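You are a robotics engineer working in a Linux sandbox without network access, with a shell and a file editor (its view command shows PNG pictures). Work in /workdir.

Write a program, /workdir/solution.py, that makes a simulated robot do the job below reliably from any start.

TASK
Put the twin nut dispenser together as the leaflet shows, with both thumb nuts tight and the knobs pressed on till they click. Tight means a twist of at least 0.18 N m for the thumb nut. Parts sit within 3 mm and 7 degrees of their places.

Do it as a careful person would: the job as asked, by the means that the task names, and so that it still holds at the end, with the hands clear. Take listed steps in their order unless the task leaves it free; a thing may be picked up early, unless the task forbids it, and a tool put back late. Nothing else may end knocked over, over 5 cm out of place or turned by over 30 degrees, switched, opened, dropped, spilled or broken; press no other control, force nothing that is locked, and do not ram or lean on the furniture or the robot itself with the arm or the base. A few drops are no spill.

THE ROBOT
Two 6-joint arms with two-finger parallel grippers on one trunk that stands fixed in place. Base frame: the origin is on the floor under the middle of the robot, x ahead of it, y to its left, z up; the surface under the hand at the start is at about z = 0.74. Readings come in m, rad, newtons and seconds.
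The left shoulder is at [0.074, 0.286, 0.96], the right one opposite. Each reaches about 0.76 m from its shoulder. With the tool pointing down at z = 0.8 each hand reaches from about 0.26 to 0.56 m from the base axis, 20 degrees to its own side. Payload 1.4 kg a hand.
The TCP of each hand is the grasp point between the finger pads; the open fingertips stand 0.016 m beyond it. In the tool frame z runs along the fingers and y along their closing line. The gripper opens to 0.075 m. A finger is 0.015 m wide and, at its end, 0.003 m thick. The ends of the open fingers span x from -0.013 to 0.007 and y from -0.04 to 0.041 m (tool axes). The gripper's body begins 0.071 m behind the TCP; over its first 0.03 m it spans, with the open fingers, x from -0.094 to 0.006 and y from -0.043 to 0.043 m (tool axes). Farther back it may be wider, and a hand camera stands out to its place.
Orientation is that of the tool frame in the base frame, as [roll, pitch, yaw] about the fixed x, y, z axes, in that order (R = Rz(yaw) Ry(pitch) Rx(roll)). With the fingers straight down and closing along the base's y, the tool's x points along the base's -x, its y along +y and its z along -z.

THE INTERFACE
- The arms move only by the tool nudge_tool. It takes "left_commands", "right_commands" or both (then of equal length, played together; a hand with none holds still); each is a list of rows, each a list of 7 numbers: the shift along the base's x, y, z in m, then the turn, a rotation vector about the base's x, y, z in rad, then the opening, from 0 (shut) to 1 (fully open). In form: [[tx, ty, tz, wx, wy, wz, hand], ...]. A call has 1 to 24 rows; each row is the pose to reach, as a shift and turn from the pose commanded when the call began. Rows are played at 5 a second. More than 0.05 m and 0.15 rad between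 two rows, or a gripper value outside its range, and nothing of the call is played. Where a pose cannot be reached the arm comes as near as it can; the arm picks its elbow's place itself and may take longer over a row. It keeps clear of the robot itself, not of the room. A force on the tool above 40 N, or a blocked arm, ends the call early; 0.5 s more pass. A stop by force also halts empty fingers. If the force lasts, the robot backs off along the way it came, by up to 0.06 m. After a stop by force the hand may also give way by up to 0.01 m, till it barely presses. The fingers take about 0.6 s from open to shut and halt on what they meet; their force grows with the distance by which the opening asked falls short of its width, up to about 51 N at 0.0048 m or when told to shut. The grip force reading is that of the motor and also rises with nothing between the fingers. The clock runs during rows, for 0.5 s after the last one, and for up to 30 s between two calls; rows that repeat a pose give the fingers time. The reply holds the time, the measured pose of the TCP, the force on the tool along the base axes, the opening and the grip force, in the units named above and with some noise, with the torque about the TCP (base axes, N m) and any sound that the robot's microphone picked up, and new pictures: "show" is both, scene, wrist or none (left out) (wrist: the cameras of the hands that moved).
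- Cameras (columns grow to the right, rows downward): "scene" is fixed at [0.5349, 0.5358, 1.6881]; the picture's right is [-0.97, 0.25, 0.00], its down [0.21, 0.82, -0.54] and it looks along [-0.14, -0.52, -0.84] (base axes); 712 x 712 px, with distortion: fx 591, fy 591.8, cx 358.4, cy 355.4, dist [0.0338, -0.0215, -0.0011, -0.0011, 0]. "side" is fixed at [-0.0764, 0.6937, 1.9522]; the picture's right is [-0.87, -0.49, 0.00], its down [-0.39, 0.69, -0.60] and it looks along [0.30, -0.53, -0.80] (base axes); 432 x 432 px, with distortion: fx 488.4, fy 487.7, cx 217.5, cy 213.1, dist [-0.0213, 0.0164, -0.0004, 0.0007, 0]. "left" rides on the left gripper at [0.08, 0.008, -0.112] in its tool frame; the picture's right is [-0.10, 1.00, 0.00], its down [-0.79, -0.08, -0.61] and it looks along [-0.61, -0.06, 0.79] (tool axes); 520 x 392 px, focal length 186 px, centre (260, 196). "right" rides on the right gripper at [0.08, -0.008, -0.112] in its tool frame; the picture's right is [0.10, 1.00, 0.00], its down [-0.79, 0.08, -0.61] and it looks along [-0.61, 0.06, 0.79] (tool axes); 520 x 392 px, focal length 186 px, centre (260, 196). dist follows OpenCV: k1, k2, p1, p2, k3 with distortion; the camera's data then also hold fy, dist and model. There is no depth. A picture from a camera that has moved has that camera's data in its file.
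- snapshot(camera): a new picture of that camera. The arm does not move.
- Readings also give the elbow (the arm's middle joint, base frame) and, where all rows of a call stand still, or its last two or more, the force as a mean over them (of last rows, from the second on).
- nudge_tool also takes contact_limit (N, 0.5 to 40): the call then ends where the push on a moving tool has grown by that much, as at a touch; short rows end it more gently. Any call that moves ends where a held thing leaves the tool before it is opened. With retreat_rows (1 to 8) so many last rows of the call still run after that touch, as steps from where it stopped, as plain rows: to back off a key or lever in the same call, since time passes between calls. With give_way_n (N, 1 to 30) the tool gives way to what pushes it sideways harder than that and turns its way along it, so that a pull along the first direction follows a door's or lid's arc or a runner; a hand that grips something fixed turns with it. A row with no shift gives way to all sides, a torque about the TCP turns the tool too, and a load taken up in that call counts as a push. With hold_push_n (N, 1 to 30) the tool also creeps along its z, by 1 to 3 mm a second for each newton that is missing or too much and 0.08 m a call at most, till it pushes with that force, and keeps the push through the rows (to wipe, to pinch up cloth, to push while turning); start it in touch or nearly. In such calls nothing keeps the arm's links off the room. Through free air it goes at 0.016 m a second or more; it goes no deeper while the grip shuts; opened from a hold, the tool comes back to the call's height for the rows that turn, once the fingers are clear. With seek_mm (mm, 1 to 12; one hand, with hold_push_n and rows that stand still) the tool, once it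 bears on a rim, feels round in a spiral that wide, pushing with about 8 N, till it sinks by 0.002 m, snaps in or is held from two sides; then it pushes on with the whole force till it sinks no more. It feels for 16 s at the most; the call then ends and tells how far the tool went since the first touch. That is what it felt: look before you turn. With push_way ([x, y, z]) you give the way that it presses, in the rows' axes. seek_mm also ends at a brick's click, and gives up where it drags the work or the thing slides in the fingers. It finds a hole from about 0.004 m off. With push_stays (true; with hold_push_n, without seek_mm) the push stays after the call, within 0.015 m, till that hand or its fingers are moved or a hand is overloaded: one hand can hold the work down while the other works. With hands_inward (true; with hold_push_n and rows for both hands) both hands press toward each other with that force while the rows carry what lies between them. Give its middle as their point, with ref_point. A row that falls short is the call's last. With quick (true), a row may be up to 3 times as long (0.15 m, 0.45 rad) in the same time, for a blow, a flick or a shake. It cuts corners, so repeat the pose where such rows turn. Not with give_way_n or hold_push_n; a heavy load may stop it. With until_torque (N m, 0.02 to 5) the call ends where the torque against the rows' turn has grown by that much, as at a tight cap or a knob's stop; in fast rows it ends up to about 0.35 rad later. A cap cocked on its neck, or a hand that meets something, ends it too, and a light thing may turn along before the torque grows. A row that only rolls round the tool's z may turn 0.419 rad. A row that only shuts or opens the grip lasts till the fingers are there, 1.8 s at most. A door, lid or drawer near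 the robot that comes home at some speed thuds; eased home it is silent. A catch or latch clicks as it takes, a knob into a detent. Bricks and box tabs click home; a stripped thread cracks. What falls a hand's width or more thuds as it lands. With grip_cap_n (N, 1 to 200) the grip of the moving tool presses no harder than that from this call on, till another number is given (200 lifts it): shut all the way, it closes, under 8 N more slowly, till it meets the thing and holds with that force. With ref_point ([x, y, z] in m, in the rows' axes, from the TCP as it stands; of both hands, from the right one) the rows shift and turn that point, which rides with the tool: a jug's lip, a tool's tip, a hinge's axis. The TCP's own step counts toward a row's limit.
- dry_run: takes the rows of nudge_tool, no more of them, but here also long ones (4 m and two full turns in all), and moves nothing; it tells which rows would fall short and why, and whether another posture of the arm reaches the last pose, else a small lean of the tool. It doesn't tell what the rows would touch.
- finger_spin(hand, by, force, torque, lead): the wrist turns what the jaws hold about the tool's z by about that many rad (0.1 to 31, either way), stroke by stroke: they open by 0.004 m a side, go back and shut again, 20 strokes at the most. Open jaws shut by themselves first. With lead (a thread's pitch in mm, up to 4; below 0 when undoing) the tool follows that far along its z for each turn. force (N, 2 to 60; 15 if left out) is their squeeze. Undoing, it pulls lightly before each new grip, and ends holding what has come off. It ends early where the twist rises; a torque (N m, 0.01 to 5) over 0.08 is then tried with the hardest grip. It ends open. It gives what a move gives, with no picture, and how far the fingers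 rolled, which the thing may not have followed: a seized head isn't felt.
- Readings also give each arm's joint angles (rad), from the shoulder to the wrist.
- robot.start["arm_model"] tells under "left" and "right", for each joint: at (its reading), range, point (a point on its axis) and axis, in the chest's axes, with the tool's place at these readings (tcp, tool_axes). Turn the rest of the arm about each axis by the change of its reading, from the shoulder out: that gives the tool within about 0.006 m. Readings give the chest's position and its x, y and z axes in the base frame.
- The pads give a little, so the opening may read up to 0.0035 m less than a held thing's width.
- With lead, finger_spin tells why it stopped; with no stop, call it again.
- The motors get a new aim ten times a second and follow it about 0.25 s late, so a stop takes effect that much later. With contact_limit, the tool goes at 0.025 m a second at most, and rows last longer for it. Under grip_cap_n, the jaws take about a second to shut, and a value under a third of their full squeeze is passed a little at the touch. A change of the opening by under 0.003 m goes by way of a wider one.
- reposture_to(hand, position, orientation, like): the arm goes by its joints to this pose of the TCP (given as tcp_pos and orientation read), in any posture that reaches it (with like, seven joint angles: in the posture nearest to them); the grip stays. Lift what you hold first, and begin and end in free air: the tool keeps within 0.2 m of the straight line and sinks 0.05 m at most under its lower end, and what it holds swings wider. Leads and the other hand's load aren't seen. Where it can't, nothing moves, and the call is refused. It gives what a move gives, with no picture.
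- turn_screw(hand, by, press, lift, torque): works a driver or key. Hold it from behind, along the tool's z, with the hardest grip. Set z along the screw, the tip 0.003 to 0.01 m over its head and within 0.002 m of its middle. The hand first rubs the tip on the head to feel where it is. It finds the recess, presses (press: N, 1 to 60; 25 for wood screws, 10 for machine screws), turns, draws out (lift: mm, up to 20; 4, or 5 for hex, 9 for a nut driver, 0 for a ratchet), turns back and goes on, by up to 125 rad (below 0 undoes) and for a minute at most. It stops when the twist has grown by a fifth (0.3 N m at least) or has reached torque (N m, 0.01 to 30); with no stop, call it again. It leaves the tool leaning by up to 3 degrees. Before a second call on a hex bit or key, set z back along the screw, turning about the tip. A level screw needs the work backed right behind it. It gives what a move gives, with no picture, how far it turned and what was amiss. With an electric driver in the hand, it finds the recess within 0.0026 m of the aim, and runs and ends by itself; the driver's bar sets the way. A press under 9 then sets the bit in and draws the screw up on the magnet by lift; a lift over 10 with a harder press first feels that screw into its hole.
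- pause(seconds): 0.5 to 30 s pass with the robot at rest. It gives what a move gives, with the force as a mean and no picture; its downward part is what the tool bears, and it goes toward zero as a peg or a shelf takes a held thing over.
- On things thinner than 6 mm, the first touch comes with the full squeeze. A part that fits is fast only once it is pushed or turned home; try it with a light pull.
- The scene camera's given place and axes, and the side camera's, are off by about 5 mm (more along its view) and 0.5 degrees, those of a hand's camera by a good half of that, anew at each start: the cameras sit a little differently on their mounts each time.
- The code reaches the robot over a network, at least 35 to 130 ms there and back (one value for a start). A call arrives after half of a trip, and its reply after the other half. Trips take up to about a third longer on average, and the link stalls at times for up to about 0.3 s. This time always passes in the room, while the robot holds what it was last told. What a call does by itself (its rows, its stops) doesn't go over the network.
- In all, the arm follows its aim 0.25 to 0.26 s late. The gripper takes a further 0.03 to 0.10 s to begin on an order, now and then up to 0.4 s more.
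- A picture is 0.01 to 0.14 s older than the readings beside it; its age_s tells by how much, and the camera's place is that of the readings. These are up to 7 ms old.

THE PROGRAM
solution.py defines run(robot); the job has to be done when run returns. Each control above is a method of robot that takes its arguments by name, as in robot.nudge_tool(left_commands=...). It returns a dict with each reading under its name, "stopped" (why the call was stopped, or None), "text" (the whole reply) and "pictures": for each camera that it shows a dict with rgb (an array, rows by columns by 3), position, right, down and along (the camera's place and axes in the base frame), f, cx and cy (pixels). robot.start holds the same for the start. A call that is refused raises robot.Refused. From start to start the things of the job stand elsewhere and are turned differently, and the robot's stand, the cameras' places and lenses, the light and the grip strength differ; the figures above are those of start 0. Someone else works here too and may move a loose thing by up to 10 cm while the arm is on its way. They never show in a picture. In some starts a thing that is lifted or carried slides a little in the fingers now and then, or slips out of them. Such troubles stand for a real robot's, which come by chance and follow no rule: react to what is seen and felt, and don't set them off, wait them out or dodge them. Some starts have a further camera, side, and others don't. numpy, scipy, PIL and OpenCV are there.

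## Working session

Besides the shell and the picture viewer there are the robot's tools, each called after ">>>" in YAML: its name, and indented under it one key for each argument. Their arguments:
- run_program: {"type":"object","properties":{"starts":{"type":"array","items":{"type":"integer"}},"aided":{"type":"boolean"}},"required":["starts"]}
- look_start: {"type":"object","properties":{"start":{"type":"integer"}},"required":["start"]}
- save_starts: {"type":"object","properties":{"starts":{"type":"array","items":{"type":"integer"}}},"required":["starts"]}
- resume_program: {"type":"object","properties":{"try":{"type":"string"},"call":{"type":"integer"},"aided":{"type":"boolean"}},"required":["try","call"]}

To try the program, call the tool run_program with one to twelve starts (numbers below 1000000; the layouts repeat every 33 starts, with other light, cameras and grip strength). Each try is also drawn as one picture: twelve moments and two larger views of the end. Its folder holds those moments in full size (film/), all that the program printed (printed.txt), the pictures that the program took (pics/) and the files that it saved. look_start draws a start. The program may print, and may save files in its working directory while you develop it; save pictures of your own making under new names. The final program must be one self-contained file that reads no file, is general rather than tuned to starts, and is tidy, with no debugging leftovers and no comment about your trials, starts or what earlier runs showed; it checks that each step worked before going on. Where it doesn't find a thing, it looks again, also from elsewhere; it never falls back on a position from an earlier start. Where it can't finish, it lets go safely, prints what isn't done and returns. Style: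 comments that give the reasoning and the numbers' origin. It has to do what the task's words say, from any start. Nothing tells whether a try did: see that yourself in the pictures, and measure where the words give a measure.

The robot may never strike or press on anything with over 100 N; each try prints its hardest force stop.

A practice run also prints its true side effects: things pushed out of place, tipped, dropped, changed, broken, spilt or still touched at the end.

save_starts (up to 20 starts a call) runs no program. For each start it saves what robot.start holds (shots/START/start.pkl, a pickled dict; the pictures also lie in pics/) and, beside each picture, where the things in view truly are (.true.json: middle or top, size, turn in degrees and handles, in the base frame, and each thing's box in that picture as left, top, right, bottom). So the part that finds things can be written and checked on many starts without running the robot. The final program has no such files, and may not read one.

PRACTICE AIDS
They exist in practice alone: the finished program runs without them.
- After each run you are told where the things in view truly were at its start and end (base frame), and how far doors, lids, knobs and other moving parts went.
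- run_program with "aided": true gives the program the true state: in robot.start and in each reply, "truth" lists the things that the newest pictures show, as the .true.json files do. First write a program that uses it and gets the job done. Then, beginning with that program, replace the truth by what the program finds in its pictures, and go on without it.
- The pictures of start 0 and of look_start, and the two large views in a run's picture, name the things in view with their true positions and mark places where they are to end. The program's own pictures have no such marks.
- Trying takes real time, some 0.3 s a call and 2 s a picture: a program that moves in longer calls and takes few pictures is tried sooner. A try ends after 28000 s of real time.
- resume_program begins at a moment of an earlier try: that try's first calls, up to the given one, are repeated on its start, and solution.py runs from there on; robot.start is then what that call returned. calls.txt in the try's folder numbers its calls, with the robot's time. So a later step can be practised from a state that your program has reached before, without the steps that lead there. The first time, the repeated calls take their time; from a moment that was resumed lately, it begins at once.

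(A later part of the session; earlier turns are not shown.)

>>> run_program:
  starts: [0,2,3,9,10,24]
  aided: true

```text
start 0: the program ran to its end; ended at 248 s after 153 calls; force stops 0; side effects: none; picture: runs/020_start0/film.png
truly, at the start (base frame, m): dispenser stand middle [0.503, -0.05, 0.795], turned -90.0 degrees; bridge plate middle [0.352, 0.053, 0.745], turned -76.0 degrees; catch cup middle [0.571, 0.201, 0.761], turned 22.0 degrees; wheel housing middle [0.323, 0.237, 0.771], turned -164.0 degrees; paddle wheel middle [0.468, 0.261, 0.758], turned -100.0 degrees; hopper middle [0.578, 0.295, 0.794], turned 157.0 degrees; red hopper lid middle [0.43, 0.375, 0.754], turned 30.0 degrees; red price ticket middle [0.574, -0.439, 0.769], turned -95.0 degrees; catch cup middle [0.272, -0.442, 0.761], turned -170.0 degrees; wheel housing middle [0.458, -0.24, 0.771], turned 22.0 degrees; paddle wheel middle [0.485, -0.34, 0.758], turned -117.0 degrees; hopper middle [0.421, -0.564, 0.794], turned 69.0 degrees; green hopper lid middle [0.396, -0.452, 0.754], turned 27.0 degrees; green price ticket middle [0.581, -0.353, 0.769], turned -95.0 degrees; thumb nut middle [0.343, 0.319, 0.748], turned -62.0 degrees; wheel knob middle [0.605, 0.097, 0.749], turned 66.0 degrees
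truly, at the end (base frame, m): dispenser stand middle [0.503, -0.05, 0.795], turned -90.0 degrees; bridge plate middle [0.37, 0.045, 0.745], turned -79.0 degrees; catch cup middle [0.571, 0.201, 0.761], turned 22.0 degrees; wheel housing middle [0.516, -0.002, 0.787], turned -90.0 degrees; paddle wheel middle [0.509, -0.002, 0.805], turned -90.0 degrees; hopper middle [0.517, -0.002, 0.865], turned 90.0 degrees; red hopper lid middle [0.517, -0.002, 0.925], turned 90.0 degrees; red price ticket middle [0.458, -0.002, 0.777], turned -91.0 degrees; catch cup middle [0.272, -0.442, 0.761], turned -170.0 degrees; wheel housing middle [0.458, -0.24, 0.771], turned 22.0 degrees; paddle wheel middle [0.485, -0.34, 0.758], turned -117.0 degrees; hopper middle [0.421, -0.564, 0.794], turned 69.0 degrees; green hopper lid middle [0.396, -0.452, 0.754], turned 27.0 degrees; green price ticket middle [0.581, -0.353, 0.769], turned -95.0 degrees; thumb nut middle [0.343, 0.319, 0.748], turned -62.0 degrees; wheel knob middle [0.322, -0.216, 0.749], turned -169.0 degrees
ing', 'paddle wheel']
   122  red lid off [-2.2 -2.3  8.3  0.7 -1.3 -1.4]  est-true [ 0.5 -0.6 -0.4] tilt 1
  look 128 poor: ['bridge plate', 'housing', 'paddle wheel', 'hopper']
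   128  red lid off [-0.6 -0.9 11.3 -0.1 -0.   0.1]  est-true [ 1.6 -2.1 -0.4] tilt 2
== checkpoint red lid over call 127 t 207.6
   force [1.3, -1.8, 1.3]
  look 129 poor: ['bridge plate', 'housing', 'paddle wheel', 'hopper', 'red lid', 'knob']
   129  red lid off [-2.3  1.7 -6.4 -0.   0.   0.5]  est-true [-0.8  0.6 -0. ] tilt 2
   129  t 209.7 wall 4.6 F [1.3, -1.8, 1.3] M [0.01, 0.06, 0.04] w 0.035 g 22.5 lag [  6 -13   5 -12  11   4]
   true {'name': 'red hopper lid', 'centre': [0.514, -0.003, 0.98], 'size': [0.088, 0.057, 0.028], 'yaw': 88.0, 'tilt': 2, 'foot_top_z': [0.964, 0.995]}
  look 131 poor: ['bridge plate', 'housing', 'paddle wheel', 'hopper']
   left at None {'name': 'dispenser stand', 'centre': [0.503, -0.05, 0.795], 'size': [0.27, 0.113, 0.11], 'yaw': -90.0, 'tilt': 0, 'foot_top_z': [0.74, 0.85]}
----- red ticket
red ticket right tilt 42 w 0.054 cost 0.5
   width 0.0536 force 12.9 in hand [ 2.8 -0.3 -1.   0.  -0.4 -0.3]
  look 139 poor: ['bridge plate', 'housing', 'hopper', 'knob']
   139  red ticket off [-0.  -2.  24.4  0.  -0.5  0.1]  est-true [-0.2 -2.5 -0.6] tilt 1
  look 145 poor: ['bridge plate', 'housing', 'knob']
   145  red ticket off [-0.2 -1.8 12.9 -0.1 -0.   0.1]  est-true [-0.2 -0.2  0.9] tilt 1
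  look 149 poor: ['bridge plate', 'housing', 'knob']
   149  red ticket off [-1.  -1.2 14.   0.3  0.   0.2]  est-true [ 0.   0.2 -0. ] tilt 1
== checkpoint red ticket over call 148 t 241.7
   force [-3.0, -3.0, 3.9]
  look 150 poor: ['bridge plate', 'housing']
   150  red ticket off [-0.8  0.3  0.3  0.6 -0.3  0. ]  est-true [-0.9 -0.4  0.3] tilt 1
   150  t 243.9 wall 6.0 F [-3.0, -3.0, 3.9] M [0.01, 0.07, 0.04] w 0.0536 g 13.2 lag [ -8  37  -7  -5 -13  -5]
   true {'name': 'red price ticket', 'centre': [0.458, -0.002, 0.777], 'size': [0.054, 0.004, 0.042], 'yaw': -91.0, 'tilt': 1, 'foot_top_z': [0.756, 0.798]}
  look 152 poor: ['bridge plate', 'housing', 'hopper', 'knob']
   left at {'name': 'red price ticket', 'centre': [0.458, -0.002, 0.777], 'size': [0.054, 0.004, 0.042], 'yaw': -91.0, 'tilt': 0, 'foot_top_z': [0.756, 0.798]} {'name': 'dispenser stand', 'centre': [0.503, -0.05, 0.795], 'size': [0.27, 0.113, 0.11], 'yaw': -90.0, 'tilt': 0, 'foot_top_z': [0.74, 0.85]}
  look 153 poor: ['bridge plate', 'housing', 'paddle wheel', 'hopper', 'red lid']
17:48:41

start 2: the program ran to its end; ended at 225 s after 129 calls; force stops 0; side effects: none; picture: runs/020_start2/film.png
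truly, at the start (base frame, m): dispenser stand middle [0.527, -0.013, 0.795], turned -91.0 degrees; bridge plate middle [0.408, 0.004, 0.745], turned -84.0 degrees; catch cup middle [0.441, 0.298, 0.761], turned -168.0 degrees; wheel housing middle [0.362, 0.382, 0.771], turned -127.0 degrees; paddle wheel middle [0.411, 0.205, 0.758], turned -90.0 degrees; hopper middle [0.655, 0.329, 0.794], turned 118.0 degrees; red hopper lid middle [0.577, 0.2, 0.754], turned -166.0 degrees; red price ticket middle [0.629, -0.37, 0.769], turned -84.0 degrees; catch cup middle [0.556, -0.529, 0.761], turned 25.0 degrees; wheel housing middle [0.515, -0.22, 0.771], turned 160.0 degrees; paddle wheel middle [0.368, -0.249, 0.758], turned -79.0 degrees; hopper middle [0.416, -0.407, 0.794], turned 4.0 degrees; green hopper lid middle [0.354, -0.515, 0.754], turned 166.0 degrees; green price ticket middle [0.62, -0.284, 0.769], turned -84.0 degrees; thumb nut middle [0.309, 0.042, 0.748], turned 31.0 degrees; wheel knob middle [0.294, 0.188, 0.749], turned -89.0 degrees
truly, at the end (base frame, m): dispenser stand middle [0.527, -0.013, 0.795], turned -91.0 degrees; bridge plate middle [0.537, -0.014, 0.833], turned -91.0 degrees; catch cup middle [0.441, 0.298, 0.761], turned -168.0 degrees; wheel housing middle [0.538, 0.034, 0.846], turned -90.0 degrees; paddle wheel middle [0.53, 0.034, 0.864], turned -90.0 degrees; hopper middle [0.606, 0.018, 0.781], turned 90.0 degrees; red hopper lid middle [0.528, 0.242, 0.754], turned -41.0 degrees; red price ticket middle [0.483, 0.037, 0.777], turned -92.0 degrees; catch cup middle [0.556, -0.529, 0.761], turned 25.0 degrees; wheel housing middle [0.515, -0.22, 0.771], turned 160.0 degrees; paddle wheel middle [0.368, -0.249, 0.758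], turned -79.0 degrees; hopper middle [0.416, -0.407, 0.794], turned 4.0 degrees; green hopper lid middle [0.354, -0.515, 0.754], turned 166.0 degrees; green price ticket middle [0.62, -0.284, 0.769], turned -84.0 degrees; thumb nut middle [0.309, 0.042, 0.748], turned 31.0 degrees; wheel knob middle [0.318, -0.056, 0.754], turned -4.0 degrees
'hopper']
   101  red lid off [-1.8  1.5 14.5  0.8  0.3  0.6]  est-true [ 0.8 -0.4  0. ] tilt 1
  look 107 poor: ['paddle wheel', 'hopper']
   107  red lid off [-0.8  1.3 15.   0.6 -0.   0.2]  est-true [-0.4  0.4  0.5] tilt 1
== checkpoint red lid over call 106 t 184.8
   force [2.5, -0.6, 7.3]
  look 108 poor: ['housing', 'paddle wheel', 'hopper']
   108  red lid off [ 1.5 12.4 15.2  4.4 -0.6  0.5]  est-true [ 1.3 -1.4 -1.4] tilt 4
   108  t 186.9 wall 6.7 F [2.5, -0.6, 7.3] M [0.23, 0.07, 0.03] w 0.0352 g 20.6 lag [  8  25  24  37 -37  15]
   true {'name': 'red hopper lid', 'centre': [0.555, 0.036, 1.001], 'size': [0.088, 0.057, 0.028], 'yaw': -92.0, 'tilt': 4, 'foot_top_z': [0.983, 1.018]}
   force [2.2, -1.7, 7.9]
  look 109 poor: ['housing', 'hopper', 'red lid']
   109  red lid off [ 1.  18.3 15.   5.9 -1.   0.9]  est-true [ 1.1  0.1 -0.7] tilt 4
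   109  t 189.5 wall 6.0 F [2.2, -1.7, 7.9] M [0.29, -0.04, 0.06] w 0.035 g 20.7 lag [  4  25  48  85 -63  19]
   true {'name': 'red hopper lid', 'centre': [0.559, 0.036, 1.0], 'size': [0.088, 0.057, 0.028], 'yaw': -91.0, 'tilt': 4, 'foot_top_z': [0.983, 1.017]}
  look 111 poor: ['hopper', 'red lid']
   left at None {'name': 'dispenser stand', 'centre': [0.527, -0.013, 0.795], 'size': [0.27, 0.113, 0.11], 'yaw': -91.0, 'tilt': 0, 'foot_top_z': [0.74, 0.85]}
----- red ticket
red ticket right tilt 36 w 0.054 cost 2.2
   width 0.0533 force 12.2 in hand [ 5.2 -0.  -0.2 -0.2  2.3  0.4]
  look 119 poor: ['knob']
   119  red ticket off [ 1.9 -2.3 25.   0.3 -0.4 -0.1]  est-true [ 0.  -2.1  1. ] tilt 2
  look 125 poor: ['knob']
   125  red ticket off [-0.  -1.  15.9  0.7 -0.4  0.1]  est-true [ 0.  -0.9  1.9] tilt 1
== checkpoint red ticket over call 124 t 219.0
   force [-2.5, -1.8, 4.6]
   126  red ticket off [-0.8 -1.1 -0.6 -0.3 -0.4  0.2]  est-true [ 0.2 -1.6 -0.6] tilt 1
   126  t 221.1 wall 4.3 F [-2.5, -1.8, 4.6] M [-0.03, 0.06, 0.0] w 0.0533 g 12.3 lag [ -4  35   1 -34 -20   0]
   true {'name': 'red price ticket', 'centre': [0.483, 0.037, 0.777], 'size': [0.054, 0.004, 0.042], 'yaw': -92.0, 'tilt': 1, 'foot_top_z': [0.756, 0.798]}
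  look 128 poor: ['hopper', 'knob']
   left at {'name': 'red price ticket', 'centre': [0.483, 0.037, 0.777], 'size': [0.054, 0.004, 0.042], 'yaw': -92.0, 'tilt': 0, 'foot_top_z': [0.756, 0.798]} {'name': 'dispenser stand', 'centre': [0.527, -0.013, 0.795], 'size': [0.27, 0.113, 0.11], 'yaw': -91.0, 'tilt': 0, 'foot_top_z': [0.74, 0.85]}
  look 129 poor: ['hopper', 'red lid']
17:48:28

start 3: the program ran to its end; ended at 236 s after 138 calls; force stops 0; side effects: none; picture: runs/020_start3/film.png
truly, at the start (base frame, m): dispenser stand middle [0.49, -0.037, 0.795], turned -83.0 degrees; bridge plate middle [0.364, -0.022, 0.745], turned -91.0 degrees; catch cup middle [0.527, 0.223, 0.761], turned 146.0 degrees; wheel housing middle [0.375, 0.284, 0.771], turned 157.0 degrees; paddle wheel middle [0.397, 0.182, 0.758], turned -100.0 degrees; hopper middle [0.634, 0.257, 0.794], turned -55.0 degrees; red hopper lid middle [0.515, 0.458, 0.754], turned -165.0 degrees; red price ticket middle [0.652, -0.397, 0.769], turned -90.0 degrees; catch cup middle [0.351, -0.365, 0.761], turned -166.0 degrees; wheel housing middle [0.427, -0.237, 0.771], turned 104.0 degrees; paddle wheel middle [0.521, -0.351, 0.758], turned -91.0 degrees; hopper middle [0.551, -0.509, 0.794], turned -19.0 degrees; green hopper lid middle [0.424, -0.489, 0.754], turned -38.0 degrees; green price ticket middle [0.652, -0.311, 0.769], turned -90.0 degrees; thumb nut middle [0.603, -0.074, 0.748], turned 6.0 degrees; wheel knob middle [0.418, 0.447, 0.749], turned -53.0 degrees
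truly, at the end (base frame, m): dispenser stand middle [0.49, -0.037, 0.795], turned -83.0 degrees; bridge plate middle [0.501, -0.036, 0.833], turned -83.0 degrees; catch cup middle [0.527, 0.223, 0.761], turned 146.0 degrees; wheel housing middle [0.496, 0.011, 0.846], turned 97.0 degrees; paddle wheel middle [0.487, 0.01, 0.864], turned -83.0 degrees; hopper middle [0.496, 0.011, 0.924], turned -83.0 degrees; red hopper lid middle [0.496, 0.011, 0.984], turned 97.0 degrees; red price ticket middle [0.44, 0.006, 0.777], turned -83.0 degrees; catch cup middle [0.351, -0.365, 0.761], turned -166.0 degrees; wheel housing middle [0.427, -0.237, 0.771], turned 104.0 degrees; paddle wheel middle [0.521, -0.351, 0.758], turned -91.0 degrees; hopper middle [0.551, -0.509, 0.794], turned -19.0 degrees; green hopper lid middle [0.424, -0.489, 0.754], turned -38.0 degrees; green price ticket middle [0.652, -0.311, 0.769], turned -90.0 degrees; thumb nut middle [0.603, -0.074, 0.748], turned 6.0 degrees; wheel knob middle [0.401, -0.014, 0.749], turned -120.0 degrees
dth 0.0132 force 25.5 in hand [-1.4  0.   1.3  0.2  0.5 -0. ]
  look 104 poor: ['stand', 'paddle wheel', 'hopper', 'knob']
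   104  red lid off [ 1.3  6.8 17.8  0.1  2.   0.3]  est-true [2.7 0.  2. ] tilt 2
  look 110 poor: ['stand', 'paddle wheel', 'red lid', 'knob']
   110  red lid off [ 0.   0.2 13.9  0.4  0.2  1. ]  est-true [-0.6  0.5  1.2] tilt 4
== checkpoint red lid over call 109 t 189.5
   force [4.1, -0.7, 6.3]
  look 111 poor: ['stand', 'housing', 'paddle wheel', 'red lid', 'knob']
   111  red lid off [ 2.2  0.5  3.2  0.9 -1.3  0.2]  est-true [ 0.3  0.7 -0.4] tilt 5
   111  t 191.7 wall 5.3 F [4.1, -0.7, 6.3] M [0.28, 0.22, 0.01] w 0.0132 g 25.8 lag [ -1   5  14 -14  -4 -19]
   true {'name': 'red hopper lid', 'centre': [0.495, 0.01, 0.988], 'size': [0.088, 0.057, 0.028], 'yaw': 96.0, 'tilt': 5, 'foot_top_z': [0.97, 1.006]}
  look 113 poor: ['stand', 'hopper']
   left at {'name': 'red hopper lid', 'centre': [0.496, 0.01, 0.984], 'size': [0.088, 0.057, 0.028], 'yaw': 97.0, 'tilt': 0, 'foot_top_z': [0.97, 0.998]} {'name': 'dispenser stand', 'centre': [0.49, -0.037, 0.795], 'size': [0.27, 0.113, 0.11], 'yaw': -83.0, 'tilt': 0, 'foot_top_z': [0.74, 0.85]}
----- red ticket
red ticket right tilt 42 w 0.054 cost 0.5
   width 0.0533 force 9.8 in hand [-7.1 -0.2  2.4 -0.4 -2.1 -0.2]
  look 122 poor: ['red ticket', 'knob']
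   122  red ticket off [ 1.2 -4.3 21.2 -1.1 -0.4 -0.1]  est-true [1.6 1.  8.2] tilt 5
  look 128 poor: ['hopper', 'knob']
   128  red ticket off [-1.4  0.6 14.9 -1.   0.  -0.5]  est-true [-0.7 -1.2 -0.1] tilt 4
  look 134 poor: ['knob']
   134  red ticket off [-1.4  0.1 13.4 -0.3  0.2  0.1]  est-true [ 0.4 -1.   0.4] tilt 2
== checkpoint red ticket over call 133 t 230.2
   force [-1.8, 0.2, 3.9]
  look 135 poor: ['knob']
   135  red ticket off [-0.6  1.   0.4  0.2  0.3  0.3]  est-true [ 0.3 -0.2  0.4] tilt 2
   135  t 232.5 wall 4.8 F [-1.8, 0.2, 3.9] M [-0.1, 0.07, 0.0] w 0.0533 g 9.7 lag [ -2  31  16 -26  -1   0]
   true {'name': 'red price ticket', 'centre': [0.44, 0.006, 0.777], 'size': [0.054, 0.004, 0.042], 'yaw': -84.0, 'tilt': 2, 'foot_top_z': [0.756, 0.798]}
  look 137 poor: ['knob']
   left at {'name': 'red price ticket', 'centre': [0.44, 0.006, 0.777], 'size': [0.054, 0.004, 0.042], 'yaw': -83.0, 'tilt': 0, 'foot_top_z': [0.756, 0.798]} {'name': 'dispenser stand', 'centre': [0.49, -0.037, 0.795], 'size': [0.27, 0.113, 0.11], 'yaw': -83.0, 'tilt': 0, 'foot_top_z': [0.74, 0.85]}
  look 138 poor: ['paddle wheel', 'knob']
17:48:18

start 9: the program crashed; ended at 208 s after 123 calls; force stops 0; side effects: none; picture: runs/020_start9/film.png
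truly, at the start (base frame, m): dispenser stand middle [0.465, 0.039, 0.795], turned -85.0 degrees; bridge plate middle [0.311, 0.102, 0.745], turned -81.0 degrees; catch cup middle [0.446, 0.387, 0.761], turned 88.0 degrees; wheel housing middle [0.575, 0.447, 0.771], turned 12.0 degrees; paddle wheel middle [0.345, 0.347, 0.758], turned -92.0 degrees; hopper middle [0.539, 0.302, 0.794], turned 120.0 degrees; red hopper lid middle [0.393, 0.515, 0.754], turned -6.0 degrees; red price ticket middle [0.629, -0.316, 0.769], turned -69.0 degrees; catch cup middle [0.258, -0.22, 0.761], turned 164.0 degrees; wheel housing middle [0.34, -0.358, 0.771], turned -140.0 degrees; paddle wheel middle [0.42, -0.255, 0.758], turned -96.0 degrees; hopper middle [0.518, -0.428, 0.794], turned -55.0 degrees; green hopper lid middle [0.311, -0.112, 0.754], turned -70.0 degrees; green price ticket middle [0.598, -0.236, 0.769], turned -69.0 degrees; thumb nut middle [0.266, 0.345, 0.748], turned -47.0 degrees; wheel knob middle [0.451, 0.279, 0.749], turned 30.0 degrees
truly, at the end (base frame, m): dispenser stand middle [0.465, 0.039, 0.795], turned -85.0 degrees; bridge plate middle [0.478, 0.039, 0.833], turned -86.0 degrees; catch cup middle [0.446, 0.387, 0.761], turned 88.0 degrees; wheel housing middle [0.474, 0.087, 0.846], turned -85.0 degrees; paddle wheel middle [0.465, 0.086, 0.864], turned -85.0 degrees; hopper middle [0.474, 0.087, 0.924], turned 95.0 degrees; red hopper lid middle [0.473, 0.087, 0.984], turned -85.0 degrees; red price ticket middle [0.629, -0.316, 0.769], turned -69.0 degrees; catch cup middle [0.258, -0.22, 0.761], turned 164.0 degrees; wheel housing middle [0.34, -0.358, 0.771], turned -140.0 degrees; paddle wheel middle [0.42, -0.255, 0.758],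 turned -96.0 degrees; hopper middle [0.518, -0.428, 0.794], turned -55.0 degrees; green hopper lid middle [0.311, -0.112, 0.754], turned -70.0 degrees; green price ticket middle [0.598, -0.236, 0.769], turned -69.0 degrees; thumb nut middle [0.266, 0.345, 0.748], turned -47.0 degrees; wheel knob middle [0.434, 0.084, 0.864], turned -85.0 degrees
74, 0.85]}
----- red lid
red lid left tilt 36 w 0.034 cost 0.5
   width 0.0354 force 24.7 in hand [-0.8  0.1 -0.1 -0.6 -0.2  0.2]
  look 113 poor: ['housing', 'paddle wheel']
   113  red lid off [ 2.4  1.  22.8  0.2 -0.4 -0.1]  est-true [-2.1  0.5 -1.1] tilt 1
  look 119 poor: ['paddle wheel']
   119  red lid off [-1.   0.6 12.5 -0.6 -0.1  0.1]  est-true [-0.2  0.8  0.5] tilt 1
== checkpoint red lid over call 118 t 200.4
   force [0.9, -1.8, 8.1]
  look 120 poor: ['stand', 'housing', 'paddle wheel', 'knob']
   120  red lid off [-1.   2.7  8.5  1.7 -0.2  0.1]  est-true [ 0.5 -0.8 -0.6] tilt 1
   120  t 202.8 wall 4.5 F [0.9, -1.8, 8.1] M [0.18, 0.2, 0.08] w 0.0354 g 23.9 lag [  2   9  30 -29 -14  -1]
   true {'name': 'red hopper lid', 'centre': [0.477, 0.09, 0.993], 'size': [0.088, 0.057, 0.028], 'yaw': -85.0, 'tilt': 1, 'foot_top_z': [0.978, 1.008]}
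   force [-0.3, -0.3, 5.3]
  look 121 poor: ['housing', 'paddle wheel']
   121  red lid off [ 0.6 14.2  6.9  4.8 -1.1  0.8]  est-true [-0.  -0.8 -0.2] tilt 1
   121  t 205.0 wall 5.8 F [-0.3, -0.3, 5.3] M [0.18, -0.05, -0.02] w 0.0355 g 23.8 lag [  1  39  28  20 -34  19]
   true {'name': 'red hopper lid', 'centre': [0.488, 0.089, 0.991], 'size': [0.088, 0.057, 0.028], 'yaw': -85.0, 'tilt': 1, 'foot_top_z': [0.976, 1.006]}
  look 123 poor: ['paddle wheel', 'red lid']
   left at {'name': 'red hopper lid', 'centre': [0.473, 0.087, 0.984], 'size': [0.088, 0.057, 0.028], 'yaw': -85.0, 'tilt': 0, 'foot_top_z': [0.97, 0.998]} {'name': 'dispenser stand', 'centre': [0.465, 0.039, 0.795], 'size': [0.27, 0.113, 0.11], 'yaw': -85.0, 'tilt': 0, 'foot_top_z': [0.74, 0.85]}
----- red ticket
Traceback (most recent call last):
  File "solution.py", line 27, in run
    put(j.of(RED_TICKET if s<0 else GREEN_TICKET)[0],Seat(S,at(s*48,-57,16),10),10)
    ~~~^^^^^^^^^^^^^^^^^^^^^^^^^^^^^^^^^^^^^^^^^^^^^^^^^^^^^^^^^^^^^^^^^^^^^^^^^^^^
  File "solution.py", line 9, in put
    arm,g=fetch(j,b,seat,grips,force); checkpoint(j,b.kind.name+' over')
          ~~~~~^^^^^^^^^^^^^^^^^^^^^^
  File "/workdir/dev/ex.py", line 37, in fetch
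    c,arm,g,here,there=j.choose(b,seat,grips); print(b.kind.name,arm.name,'tilt',g.tilt,'w',g.width,'cost %.1f'%c)
    ^^^^^^^^^^^^^^^^^^
ValueError: not enough values to unpack (expected 5, got 1)

start 10: the program ran to its end; ended at 251 s after 144 calls; force stops 1, the hardest at 40 N; side effects: none; picture: runs/020_start10/film.png
truly, at the start (base frame, m): dispenser stand middle [0.487, -0.041, 0.795], turned -89.0 degrees; bridge plate middle [0.343, 0.017, 0.745], turned -99.0 degrees; catch cup middle [0.634, 0.336, 0.761], turned 101.0 degrees; wheel housing middle [0.363, 0.295, 0.771], turned -165.0 degrees; paddle wheel middle [0.509, 0.193, 0.758], turned -74.0 degrees; hopper middle [0.585, 0.449, 0.794], turned -34.0 degrees; red hopper lid middle [0.618, 0.223, 0.754], turned 8.0 degrees; red price ticket middle [0.634, -0.398, 0.769], turned -82.0 degrees; catch cup middle [0.412, -0.39, 0.761], turned -151.0 degrees; wheel housing middle [0.539, -0.248, 0.771], turned -148.0 degrees; paddle wheel middle [0.337, -0.244, 0.758], turned -105.0 degrees; hopper middle [0.504, -0.543, 0.794], turned -82.0 degrees; green hopper lid middle [0.401, -0.494, 0.754], turned 138.0 degrees; green price ticket middle [0.622, -0.313, 0.769], turned -82.0 degrees; thumb nut middle [0.288, 0.348, 0.748], turned 67.0 degrees; wheel knob middle [0.586, 0.08, 0.749], turned 29.0 degrees
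truly, at the end (base frame, m): dispenser stand middle [0.487, -0.041, 0.795], turned -89.0 degrees; bridge plate middle [0.572, -0.045, 0.745], turned -89.0 degrees; catch cup middle [0.634, 0.336, 0.761], turned 101.0 degrees; wheel housing middle [0.493, 0.023, 0.788], turned -117.0 degrees; paddle wheel middle [0.461, -0.07, 0.774], turned 5.0 degrees; hopper middle [0.602, 0.006, 0.782], turned -94.0 degrees; red hopper lid middle [0.535, -0.008, 0.785], turned -111.0 degrees; red price ticket middle [0.41, 0.011, 0.75], turned -89.0 degrees; catch cup middle [0.412, -0.39, 0.761], turned -151.0 degrees; wheel housing middle [0.539, -0.248, 0.771], turned -148.0 degrees; paddle wheel middle [0.337, -0.244, 0.758], turned -105.0 degrees; hopper middle [0.504, -0.543, 0.794], turned -82.0 degrees; green hopper lid middle [0.401, -0.494, 0.754], turned 138.0 degrees; green price ticket middle [0.622, -0.313, 0.769], turned -83.0 degrees; thumb nut middle [0.288, 0.348, 0.748], turned 67.0 degrees; wheel knob middle [0.619, 0.048, 0.749], turned -54.0 degrees
.6]
  look 116 poor: ['bridge plate', 'housing', 'paddle wheel', 'hopper', 'knob']
   116  red lid off [-0.4  0.8 -7.5  0.   0.2  0. ]  est-true [1.5 0.5 0.1] tilt 0
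   116  t 204.4 wall 4.8 F [0.5, -0.7, 1.6] M [-0.02, 0.07, -0.01] w 0.0133 g 23.2 lag [ -2  -6  12 -31  -8   4]
   true {'name': 'red hopper lid', 'centre': [0.498, 0.009, 0.978], 'size': [0.088, 0.057, 0.028], 'yaw': -89.0, 'tilt': 0, 'foot_top_z': [0.964, 0.992]}
  look 118 poor: ['bridge plate', 'housing', 'hopper', 'red lid']
   left at None {'name': 'dispenser stand', 'centre': [0.487, -0.041, 0.795], 'size': [0.27, 0.113, 0.11], 'yaw': -89.0, 'tilt': 0, 'foot_top_z': [0.74, 0.85]}
----- red ticket
red ticket right tilt 42 w 0.054 cost 0.5
   width 0.0536 force 13.3 in hand [ 3.2 -0.  -1.3 -0.   0.1  0.2]
  look 127 poor: ['bridge plate', 'housing', 'knob']
   127  red ticket off [  6.1 -12.5  21.5  -1.1  -1.8   0.7]  est-true [ 0.4 -0.3  0.5] tilt 4
  look 133 poor: ['bridge plate', 'housing', 'knob']
   133  red ticket off [ 1.4 -8.2 12.3 -3.2 -0.5  0.9]  est-true [0.2 2.7 0.3] tilt 16
  look 139 poor: ['bridge plate', 'housing', 'knob']
   139  red ticket off [-1.8  1.1 15.9 -0.8  0.5  0.1]  est-true [ 0.2  5.  -2.1] tilt 30
== checkpoint red ticket over call 138 t 241.4
   force [-8.7, -1.9, 11.5]
  look 140 poor: ['stand', 'bridge plate', 'housing', 'knob']
   140  red ticket off [-3.  -2.3 10.4  0.3 -0.9 -0.9]  est-true [ 0.6  3.1 -3.6] tilt 33
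   140  t 243.8 wall 9.0 F [-8.7, -1.9, 11.5] M [-0.13, 0.12, -0.09] w 0.0533 g 13.4 lag [-20  60   2 -79  -6   6]
   true {'name': 'red price ticket', 'centre': [0.435, 0.01, 0.791], 'size': [0.054, 0.004, 0.042], 'yaw': -90.0, 'tilt': 33, 'foot_top_z': [0.771, 0.81]}
   force [-0.9, 0.4, 2.6]
  look 141 poor: ['stand', 'bridge plate', 'housing', 'red ticket']
   141  red ticket off [ -0.5   9.7 -17.7   1.6   0.7  -0.5]  est-true [  4.7  14.7 -17.7] tilt 98
   141  t 246.8 wall 14.2 F [-0.9, 0.4, 2.6] M [-0.01, 0.03, 0.0] w 0.05 g 6.9 lag [ -7  22   0  -6 -11  -5]
   true {'name': 'red price ticket', 'centre': [0.435, 0.011, 0.777], 'size': [0.054, 0.004, 0.042], 'yaw': -103.0, 'tilt': 98, 'foot_top_z': [0.764, 0.791]}
  look 143 poor: ['stand', 'bridge plate', 'housing', 'red ticket', 'knob']
   left at None {'name': 'dispenser stand', 'centre': [0.487, -0.041, 0.795], 'size': [0.27, 0.113, 0.11], 'yaw': -89.0, 'tilt': 0, 'foot_top_z': [0.74, 0.85]}
  look 144 poor: ['bridge plate', 'housing', 'paddle wheel', 'hopper', 'red lid']
17:49:09

start 24: the program crashed; ended at 178 s after 102 calls; force stops 0; side effects: none; picture: runs/020_start24/film.png
truly, at the start (base frame, m): dispenser stand middle [0.501, -0.017, 0.795], turned -90.0 degrees; bridge plate middle [0.377, -0.007, 0.745], turned -87.0 degrees; catch cup middle [0.302, 0.233, 0.761], turned 177.0 degrees; wheel housing middle [0.405, 0.403, 0.771], turned 94.0 degrees; paddle wheel middle [0.425, 0.224, 0.758], turned -83.0 degrees; hopper middle [0.521, 0.429, 0.794], turned -18.0 degrees; red hopper lid middle [0.519, 0.205, 0.754], turned -78.0 degrees; red price ticket middle [0.605, -0.305, 0.769], turned -94.0 degrees; catch cup middle [0.33, -0.276, 0.761], turned -18.0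 degrees; wheel housing middle [0.527, -0.211, 0.771], turned -75.0 degrees; paddle wheel middle [0.481, -0.304, 0.758], turned -95.0 degrees; hopper middle [0.524, -0.392, 0.794], turned 79.0 degrees; green hopper lid middle [0.413, -0.467, 0.754], turned -120.0 degrees; green price ticket middle [0.611, -0.219, 0.769], turned -94.0 degrees; thumb nut middle [0.59, 0.21, 0.748], turned 92.0 degrees; wheel knob middle [0.34, 0.158, 0.749], turned -6.0 degrees
truly, at the end (base frame, m): dispenser stand middle [0.502, -0.017, 0.795], turned -90.0 degrees; bridge plate middle [0.514, -0.018, 0.833], turned -90.0 degrees; catch cup middle [0.302, 0.233, 0.761], turned 177.0 degrees; wheel housing middle [0.514, 0.03, 0.846], turned 90.0 degrees; paddle wheel middle [0.506, 0.031, 0.864], turned -90.0 degrees; hopper middle [0.515, 0.03, 0.924], turned -91.0 degrees; red hopper lid middle [0.515, 0.03, 0.984], turned -91.0 degrees; red price ticket middle [0.605, -0.305, 0.769], turned -94.0 degrees; catch cup middle [0.33, -0.276, 0.761], turned -18.0 degrees; wheel housing middle [0.527, -0.211, 0.771], turned -75.0 degrees; paddle wheel middle [0.481, -0.304, 0.758], turned -95.0 degrees; hopper middle [0.524, -0.392, 0.794], turned 79.0 degrees; green hopper lid middle [0.413, -0.467, 0.754], turned -120.0 degrees; green price ticket middle [0.611, -0.219, 0.769], turned -94.0 degrees; thumb nut middle [0.59, 0.21, 0.748], turned 92.0 degrees; wheel knob middle [0.474, 0.031, 0.864], turned 90.0 degrees
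 -90.0, 'tilt': 1, 'foot_top_z': [0.87, 0.979]}
  look 83 poor: ['paddle wheel']
   left at {'name': 'hopper', 'centre': [0.514, 0.031, 0.924], 'size': [0.086, 0.055, 0.108], 'yaw': -90.0, 'tilt': 0, 'foot_top_z': [0.87, 0.978]} {'name': 'dispenser stand', 'centre': [0.502, -0.017, 0.795], 'size': [0.27, 0.113, 0.11], 'yaw': -90.0, 'tilt': 0, 'foot_top_z': [0.74, 0.85]}
----- red lid
red lid left tilt 42 w 0.034 cost 0.6
   width 0.0354 force 22.2 in hand [ 1.1 -0.  -1.1  0.2 -0.2  0.3]
  look 90 poor: ['paddle wheel']
   90  red lid off [-2.   2.8 21.1 -0.2  0.4  0.1]  est-true [-0.9 -0.1 -0. ] tilt 1
  look 96 poor: ['paddle wheel']
   96  red lid off [-2.1 -0.6 10.5 -0.3  0.1 -0.1]  est-true [-1.  -0.5  0.3] tilt 1
  look 99 poor: ['paddle wheel']
   99  red lid off [-1.4  0.6 13.3  0.3 -0.1  0.2]  est-true [-1.3 -0.5 -0. ] tilt 1
== checkpoint red lid over call 98 t 172.5
   force [3.1, -4.1, 2.8]
  look 100 poor: ['paddle wheel']
   100  red lid off [-1.   1.9  0.2  0.7 -0.3  0.3]  est-true [ 0.1  0.7 -0. ] tilt 1
   100  t 174.6 wall 5.9 F [3.1, -4.1, 2.8] M [0.05, 0.11, 0.04] w 0.0354 g 22.6 lag [  3 -25  20 -25  -2 -13]
   true {'name': 'red hopper lid', 'centre': [0.515, 0.033, 0.984], 'size': [0.088, 0.057, 0.028], 'yaw': -91.0, 'tilt': 1, 'foot_top_z': [0.97, 0.999]}
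  look 102 poor: ['paddle wheel']
   left at {'name': 'red hopper lid', 'centre': [0.515, 0.03, 0.984], 'size': [0.088, 0.057, 0.028], 'yaw': -91.0, 'tilt': 0, 'foot_top_z': [0.97, 0.998]} {'name': 'dispenser stand', 'centre': [0.502, -0.017, 0.795], 'size': [0.27, 0.113, 0.11], 'yaw': -90.0, 'tilt': 0, 'foot_top_z': [0.74, 0.85]}
----- red ticket
Traceback (most recent call last):
  File "solution.py", line 27, in run
    put(j.of(RED_TICKET if s<0 else GREEN_TICKET)[0],Seat(S,at(s*48,-57,16),10),10)
    ~~~^^^^^^^^^^^^^^^^^^^^^^^^^^^^^^^^^^^^^^^^^^^^^^^^^^^^^^^^^^^^^^^^^^^^^^^^^^^^
  File "solution.py", line 9, in put
    arm,g=fetch(j,b,seat,grips,force); checkpoint(j,b.kind.name+' over')
          ~~~~~^^^^^^^^^^^^^^^^^^^^^^
  File "/workdir/dev/ex.py", line 37, in fetch
    c,arm,g,here,there=j.choose(b,seat,grips); print(b.kind.name,arm.name,'tilt',g.tilt,'w',g.width,'cost %.1f'%c)
    ^^^^^^^^^^^^^^^^^^
ValueError: not enough values to unpack (expected 5, got 1)
```

```bash
cd /workdir/runs; for s in 0 10; do echo "## $s"; sed -n '/- bridge/,/- housing/p' 020_start$s/printed.txt | cut -c1-170; done; for s in 9 24 2 3; do echo "## $s"; sed -n '/- knob/,/- hopper/p' 020_start$s/printed.txt | grep -v poor| cut -c1-150; done
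```

```text
## 0
----- bridge plate
bridge plate right tilt 24 w 0.0624 cost 0.8
   width 0.0623 force 39.8 in hand [ 3.1 -0.  -0.5  0.   0.7 -0.7]
  STOP 11 stopped in row 9 (right hand): the held thing left the tool; the commanded pose is now the measured one
  look 11 poor: ['stand', 'bridge plate']
   11  bridge plate off [-25.6 -32.8  61.6   1.1   0.    2.1] 
  look 17 poor: ['bridge plate']
   17  bridge plate off [-2.8 -3.7 21.9 -0.8  0.5  0.3] 
  look 23 poor: ['bridge plate']
   23  bridge plate off [-2.6  0.7 28.2  0.3  0.4  0. ] 
== checkpoint bridge plate over call 22 t 43.3
   force [-0.7, -1.8, 1.0]
  look 24 poor: ['bridge plate']
   24  bridge plate off [-3.8  1.6 -3.3  1.   0.7  0. ] 
   24  t 46.2 wall 4.2 F [-0.7, -1.8, 1.0] M [-0.02, 0.03, -0.03] w 0.0 g 0.0 lag [ -5  39 -10  13   5 -20]
   true None
  look 26 poor: ['bridge plate']
   left at None {'name': 'dispenser stand', 'centre': [0.503, -0.05, 0.795], 'size': [0.27, 0.113, 0.11], 'yaw': -90.0, 'tilt': 0, 'foot_top_z': [0.74, 0.85]}
----- housing
## 10
----- bridge plate
bridge plate right tilt 24 w 0.0624 cost 0.8
   width 0.0623 force 32.8 in hand [ 2.3 -0.1  0.8  0.2  0.4 -0.5]
   11  bridge plate off [ 2.9 -7.6 31.3 -1.8 -0.6 -0.4]  est-true [1.8 0.1 0.3] tilt 2
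   16  bridge plate off [-1.3  0.3 26.4  0.2  0.2  0.2]  est-true [ 0.5 -0.2 -0.6] tilt 0
   22  bridge plate off [-0.9  0.3 26.7  0.2 -0.   0. ]  est-true [-0.1 -0.2 -0.3] tilt 0
== checkpoint bridge plate over call 21 t 42.2
   force [-1.3, 1.3, 12.7]
   23  bridge plate off [-1.6  3.  20.9  1.3  0.2  0. ]  est-true [ 0.2  1.4 -1.1] tilt 0
   23  t 45.0 wall 7.2 F [-1.3, 1.3, 12.7] M [-0.43, 0.2, -0.15] w 0.0623 g 33.3 lag [ -8  44  38 -81  -8   0]
   true {'name': 'bridge plate', 'centre': [0.5, -0.039, 0.855], 'size': [0.262, 0.054, 0.01], 'yaw': -89.0, 'tilt': 0, 'foot_top_z': [0.85, 0.86]}
   force [-4.2, -2.4, 11.3]
  look 24 poor: ['bridge plate']
   24  bridge plate off [-3.6 10.8 21.5  4.1  0.4  0. ]  est-true [ 0.1 -0.1 -0.5] tilt 0
   24  t 48.0 wall 7.2 F [-4.2, -2.4, 11.3] M [-0.31, 0.23, -0.08] w 0.0623 g 33.8 lag [ -5  69  37 -60 -22   7]
   true {'name': 'bridge plate', 'centre': [0.509, -0.037, 0.855], 'size': [0.262, 0.054, 0.01], 'yaw': -89.0, 'tilt': 0, 'foot_top_z': [0.85, 0.86]}
  look 26 poor: ['bridge plate']
   left at None {'name': 'dispenser stand', 'centre': [0.487, -0.041, 0.795], 'size': [0.27, 0.113, 0.11], 'yaw': -89.0, 'tilt': 0, 'foot_top_z': [0.74, 0.85]}
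----- housing
## 9
----- knob
knob left tilt -12 w 0.0294 cost 1.2
   width 0.0274 force 35.3 in hand [-0.7  0.   0.2 -0.2 -0.2 -0. ]
   71  knob off [-1.3 -4.7 32.7 -0.7  0.1 -0.6]  est-true [-1.6 -0.2 -2. ] tilt 90
   77  knob off [-0.5  0.3 15.3 -1.8  0.6  0.1]  est-true [0.8 0.1 0.1] tilt 90
== checkpoint knob over call 76 t 138.4
   78  knob off [ 0.8 -0.6  3.7 -1.4 -0.  -0.1]  est-true [0.  0.8 0.2] tilt 92
   78  t 140.8 wall 6.9 F [-2.1, 0.8, 1.5] M [0.03, 0.01, 0.04] w 0.0274 g 35.3 lag [ -8  16 -14 -24 -18 -13]
   79  knob off [ 1.3 -0.5 -2.9 -2.   0.2  0.1]  est-true [-0.1  0.4 -0.6] tilt 92
   79  t 142.3 wall 6.3 F [-2.0, 0.3, 2.8] M [0.03, -0.01, 0.06] w 0.0274 g 35.3 lag [ -8  12 -13 -15 -18 -10]
    ([0.433, 0.083, 0.865], -87.0, 92) ([0.467, 0.086, 0.864], -85.0, 90) ([0.465, 0.039, 0.795], -85.0, 0)
   80 heard: snap
   80  knob off [ 1.3 -1.6 -6.5 -2.5  0.4 -0.1]  est-true [-0.4  0.1  0.4] tilt 92
   80  t 143.8 wall 6.5 F [-4.4, 1.3, 2.0] M [-0.05, 0.04, 0.1] w 0.0274 g 34.7 lag [-12  11 -17 -16 -22 -11]
    ([0.437, 0.083, 0.863], -87.0, 92) ([0.468, 0.086, 0.864], -85.0, 90) ([0.465, 0.039, 0.795], -85.0, 0)
   81  knob off [ 1.1 -1.9 -6.9 -2.9  0.5 -0.5]  est-true [-0.5  0.5 -0.9] tilt 92
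   81  t 145.3 wall 6.3 F [-10.8, 1.5, 5.8] M [-0.04, 0.07, 0.13] w 0.0273 g 34.0 lag [-24  17 -32 -10 -31  -9]
    ([0.437, 0.083, 0.864], -87.0, 92) ([0.468, 0.086, 0.864], -86.0, 90) ([0.465, 0.039, 0.795], -85.0, 0)
   82  knob off [  1.    0.3 -11.7  -2.6   1.   -0.4]  est-true [ 0.2  3.1 -0.7] tilt 90
   82  t 146.8 wall 6.1 F [-11.0, 1.3, 4.0] M [-0.04, 0.04, 0.16] w 0.0272 g 33.6 lag [-30  23 -33 -11 -45  -7]
    ([0.442, 0.084, 0.866], -86.0, 90) ([0.473, 0.086, 0.865], -86.0, 88) ([0.468, 0.039, 0.796], -85.0, 2)
   83  knob off [  0.2   3.5 -16.7  -1.8   1.5  -0.2]  est-true [-0.8  4.2 -0.7] tilt 87
   83  t 148.2 wall 5.1 F [-11.1, 2.0, 6.2] M [-0.03, 0.12, 0.17] w 0.0272 g 33.6 lag [-29  22 -28  -3 -54  -3]
    ([0.449, 0.084, 0.869], -85.0, 87) ([0.481, 0.087, 0.867], -87.0, 85) ([0.471, 0.039, 0.798], -85.0, 6)
   left at {'name': 'wheel knob', 'centre': [0.435, 0.084, 0.864], 'size': [0.03, 0.03, 0.018], 'yaw': -87.0, 'tilt': 90, 'foot_top_z': [0.845, 0.883]
----- hopper
## 24
----- knob
knob left tilt -12 w 0.0294 cost 0.8
   width 0.0272 force 33.6 in hand [-0.7 -0.1 -1.3 -0.4  0.3 -0.2]
   50  knob off [-3.1 -5.9 32.2 -3.3 -0.6 -0.6]  est-true [-0.7 -0.7 -1.4] tilt 88
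   55  knob off [-0.1 -0.3 16.1 -1.   0.3 -0. ]  est-true [0.  0.4 0.5] tilt 91
== checkpoint knob over call 54 t 109.0
   56  knob off [ 0.4 -0.5  5.4 -0.9 -0.2  0.1]  est-true [0.5 0.1 0.3] tilt 91
   56  t 111.0 wall 6.1 F [-2.5, 1.3, 3.3] M [-0.03, 0.05, 0.04] w 0.0271 g 32.6 lag [ -7  24 -18 -25  -8 -14]
   57  knob off [ 1.7  0.7 -1.1 -0.9 -0.2  0.6]  est-true [ 0.4 -0.4 -0.1] tilt 92
   57  t 112.6 wall 5.8 F [-2.3, 0.8, 1.6] M [-0.01, 0.02, 0.06] w 0.0271 g 32.9 lag [ -7  22 -16 -15 -10 -12]
    ([0.472, 0.03, 0.866], 92.0, 92) ([0.506, 0.03, 0.865], -89.0, 88) ([0.501, -0.017, 0.795], -90.0, 0)
   58  knob off [ 1.8  0.7 -6.1 -0.9 -0.1  0.7]  est-true [ 0.5 -0.4 -0.1] tilt 92
   58  t 114.1 wall 6.5 F [-3.9, 3.0, 2.6] M [-0.07, -0.02, 0.04] w 0.0271 g 32.7 lag [ -9  20 -19  -5 -13 -10]
    ([0.477, 0.03, 0.866], 92.0, 92) ([0.509, 0.03, 0.865], -89.0, 88) ([0.501, -0.017, 0.795], -90.0, 0)
   59 heard: snap
   59  knob off [ 0.8 -0.4 -6.5 -1.2 -0.   0.5]  est-true [-0.1 -0.  -0.4] tilt 92
   59  t 115.7 wall 5.0 F [-9.6, 3.8, 4.1] M [-0.05, 0.01, 0.11] w 0.0271 g 33.1 lag [-18  27 -36  -1 -21 -11]
    ([0.477, 0.03, 0.865], 92.0, 92) ([0.508, 0.03, 0.865], -90.0, 89) ([0.501, -0.017, 0.795], -90.0, 0)
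   60  knob off [ 1.  -0.5 -9.  -0.8 -0.   0.3]  est-true [ 0.1  0.5 -0.5] tilt 92
   60  t 117.1 wall 4.6 F [-11.4, 3.5, 5.3] M [-0.08, 0.13, 0.08] w 0.0271 g 33.2 lag [-25  28 -39   1 -34  -8]
    ([0.481, 0.03, 0.865], 92.0, 92) ([0.512, 0.03, 0.865], -90.0, 88) ([0.503, -0.017, 0.796], -90.0, 2)
   61  knob off [  1.7   2.5 -16.6   0.1   0.2   0.8]  est-true [ 1.   4.1 -1.5] tilt 89
   61  t 118.6 wall 4.3 F [-11.2, 4.1, 5.0] M [-0.03, 0.18, 0.16] w 0.0271 g 32.5 lag [-22  28 -35   9 -39  -7]
    ([0.488, 0.03, 0.869], 88.0, 89) ([0.52, 0.03, 0.867], -89.0, 85) ([0.506, -0.018, 0.798], -90.0, 6)
   62  knob off [  1.1   4.2 -15.8   0.6   0.2   0.6]  est-true [-0.9  2.3 -1.1] tilt 88
   62  t 120.0 wall 5.2 F [-14.8, 4.2, 5.7] M [0.02, 0.02, 0.24] w 0.0271 g 32.9 lag [-29  34 -43  11 -48  -5]
    ([0.49, 0.03, 0.87], 86.0, 88) ([0.522, 0.029, 0.868], -90.0, 86) ([0.507, -0.017, 0.799], -90.0, 6)
   left at {'name': 'wheel knob', 'centre': [0.474, 0.031, 0.864], 'size': [0.03, 0.03, 0.018], 'yaw': 89.0, 'tilt': 90, 'foot_top_z': [0.843, 0.885]}
----- hopper
## 2
----- knob
knob left tilt -6 w 0.0294 cost 0.7
   width 0.0278 force 33.0 in hand [ 1.7  0.2 -0.3 -0.3  1.4 -0.1]
   53  knob off [ 0.8 -7.1 33.1 -2.8 -0.8 -0.2]  est-true [-0.2 -0.7 -2. ] tilt 89
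   59  knob off [-0.   0.  15.5 -1.2 -0.5 -0.2]  est-true [ 0.2  0.8 -0.2] tilt 92
== checkpoint knob over call 58 t 115.4
   60  knob off [ 2.4  1.7  7.5 -0.6 -0.4 -0.2]  est-true [ 0.1  0.8 -0.3] tilt 93
   60  t 117.3 wall 5.2 F [-3.6, 2.3, 3.3] M [0.04, 0.02, -0.01] w 0.0278 g 33.1 lag [-13  24 -21 -26 -14 -13]
   61  knob off [ 3.   3.   4.1 -0.6 -0.2  0.1]  est-true [ 0.1  0.2 -1.2] tilt 94
   61  t 118.8 wall 5.7 F [-6.6, 1.8, 3.7] M [0.0, -0.01, 0.06] w 0.0278 g 33.1 lag [-19  24 -26 -11 -22 -10]
    ([0.493, 0.032, 0.868], -94.0, 94) ([0.538, 0.035, 0.867], -90.0, 84) ([0.527, -0.013, 0.795], -91.0, 0)
   62  knob off [ 3.   3.6  1.2 -0.4 -0.2  0.1]  est-true [-0.7  1.1 -0.6] tilt 94
   62  t 120.2 wall 4.7 F [-8.3, 2.4, 1.6] M [-0.05, -0.09, 0.03] w 0.0278 g 32.6 lag [-24  24 -33   2 -28  -4]
    ([0.496, 0.031, 0.868], -93.0, 94) ([0.541, 0.035, 0.868], -89.0, 82) ([0.528, -0.013, 0.796], -91.0, 1)
   63  knob off [ 3.5  6.6 -4.7  0.6  0.1  0.6]  est-true [ 0.6  3.  -1.1] tilt 95
   63  t 121.6 wall 4.6 F [-8.4, 2.3, 2.8] M [-0.01, -0.1, 0.09] w 0.0278 g 32.6 lag [-23  22 -28  11 -30  -5]
    ([0.503, 0.031, 0.871], -93.0, 95) ([0.548, 0.035, 0.869], -88.0, 79) ([0.531, -0.013, 0.798], -91.0, 4)
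   64  knob off [ 2.9  8.6 -6.9  1.5  0.3  0.8]  est-true [-0.5  2.2 -0.1] tilt 95
   64  t 123.0 wall 4.7 F [-10.4, 2.7, 3.4] M [-0.04, -0.08, 0.09] w 0.0278 g 32.2 lag [-25  25 -33  18 -32  -4]
    ([0.508, 0.03, 0.872], -93.0, 95) ([0.552, 0.034, 0.87], -88.0, 76) ([0.533, -0.013, 0.799], -91.0, 6)
   left at None {'name': 'paddle wheel', 'centre': [0.529, 0.035, 0.864], 'size': [0.04, 0.036, 0.072], 'yaw': -91.0, 'tilt': 90, 'foot_top_z': [0.841
----- hopper
## 3
----- knob
knob left tilt -6 w 0.0294 cost 0.7
   width 0.0277 force 35.3 in hand [-4.9  0.1 -1.7 -0.  -0.7  0. ]
   70  knob off [ 1.8 -1.4 30.1 -1.4 -0.3 -0. ]  est-true [-1.5  0.4 -0.6] tilt 91
   72  knob off [ 0.3 -0.2 16.9 -0.3  0.1  0.5]  est-true [ 0.4  0.1 -0.5] tilt 93
== checkpoint knob over call 71 t 126.4
   73  knob off [ 3.1  3.3  7.3 -0.1 -0.1  0.6]  est-true [ 0.2  1.  -0.1] tilt 93
   73  t 128.4 wall 6.2 F [-4.3, 1.7, 2.1] M [0.0, 0.0, 0.04] w 0.0271 g 32.3 lag [-13  27 -19 -23 -15 -18]
   74  knob off [ 4.9  3.6  4.1 -0.1 -0.1  0.8]  est-true [0.5 0.4 0.2] tilt 93
   74  t 129.9 wall 5.9 F [-6.2, 1.6, 2.8] M [0.0, -0.01, 0.05] w 0.0271 g 31.7 lag [-20  25 -20 -15 -20 -17]
    ([0.45, 0.002, 0.868], -85.0, 93) ([0.494, 0.012, 0.867], -82.0, 84) ([0.49, -0.037, 0.795], -83.0, 0)
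   75  knob off [ 5.8  2.3  3.3 -0.4 -0.1  0.4]  est-true [ 0.3  0.3 -0.1] tilt 93
   75  t 131.4 wall 5.3 F [-8.4, 1.5, 3.6] M [-0.02, -0.07, 0.09] w 0.0271 g 32.5 lag [-31  25 -27 -12 -30 -15]
    ([0.451, 0.001, 0.867], -85.0, 93) ([0.495, 0.012, 0.867], -81.0, 84) ([0.49, -0.037, 0.795], -83.0, 0)
   76  knob off [ 6.5  3.6 -0.9  0.1 -0.2  0.8]  est-true [ 0.6  1.5 -0.9] tilt 94
   76  t 133.0 wall 6.6 F [-8.4, 1.5, 3.7] M [-0.04, -0.06, 0.1] w 0.0271 g 32.0 lag [-32  27 -28  -3 -31 -15]
    ([0.457, 0.001, 0.869], -85.0, 94) ([0.5, 0.013, 0.868], -81.0, 81) ([0.493, -0.037, 0.797], -83.0, 3)
   77  knob off [ 7.   4.8 -7.2  0.8 -0.2  1.2]  est-true [ 0.5  2.8 -0.8] tilt 94
   77  t 134.5 wall 5.6 F [-7.7, 1.8, 2.4] M [-0.05, -0.08, 0.11] w 0.0271 g 32.6 lag [-28  23 -24   4 -26 -15]
    ([0.465, 0.001, 0.87], -85.0, 94) ([0.508, 0.014, 0.869], -80.0, 77) ([0.496, -0.037, 0.799], -83.0, 6)
   left at None {'name': 'paddle wheel', 'centre': [0.486, 0.01, 0.864], 'size': [0.04, 0.036, 0.072], 'yaw': -83.0, 'tilt': 90, 'foot_top_z': [0.841,
----- hopper
```

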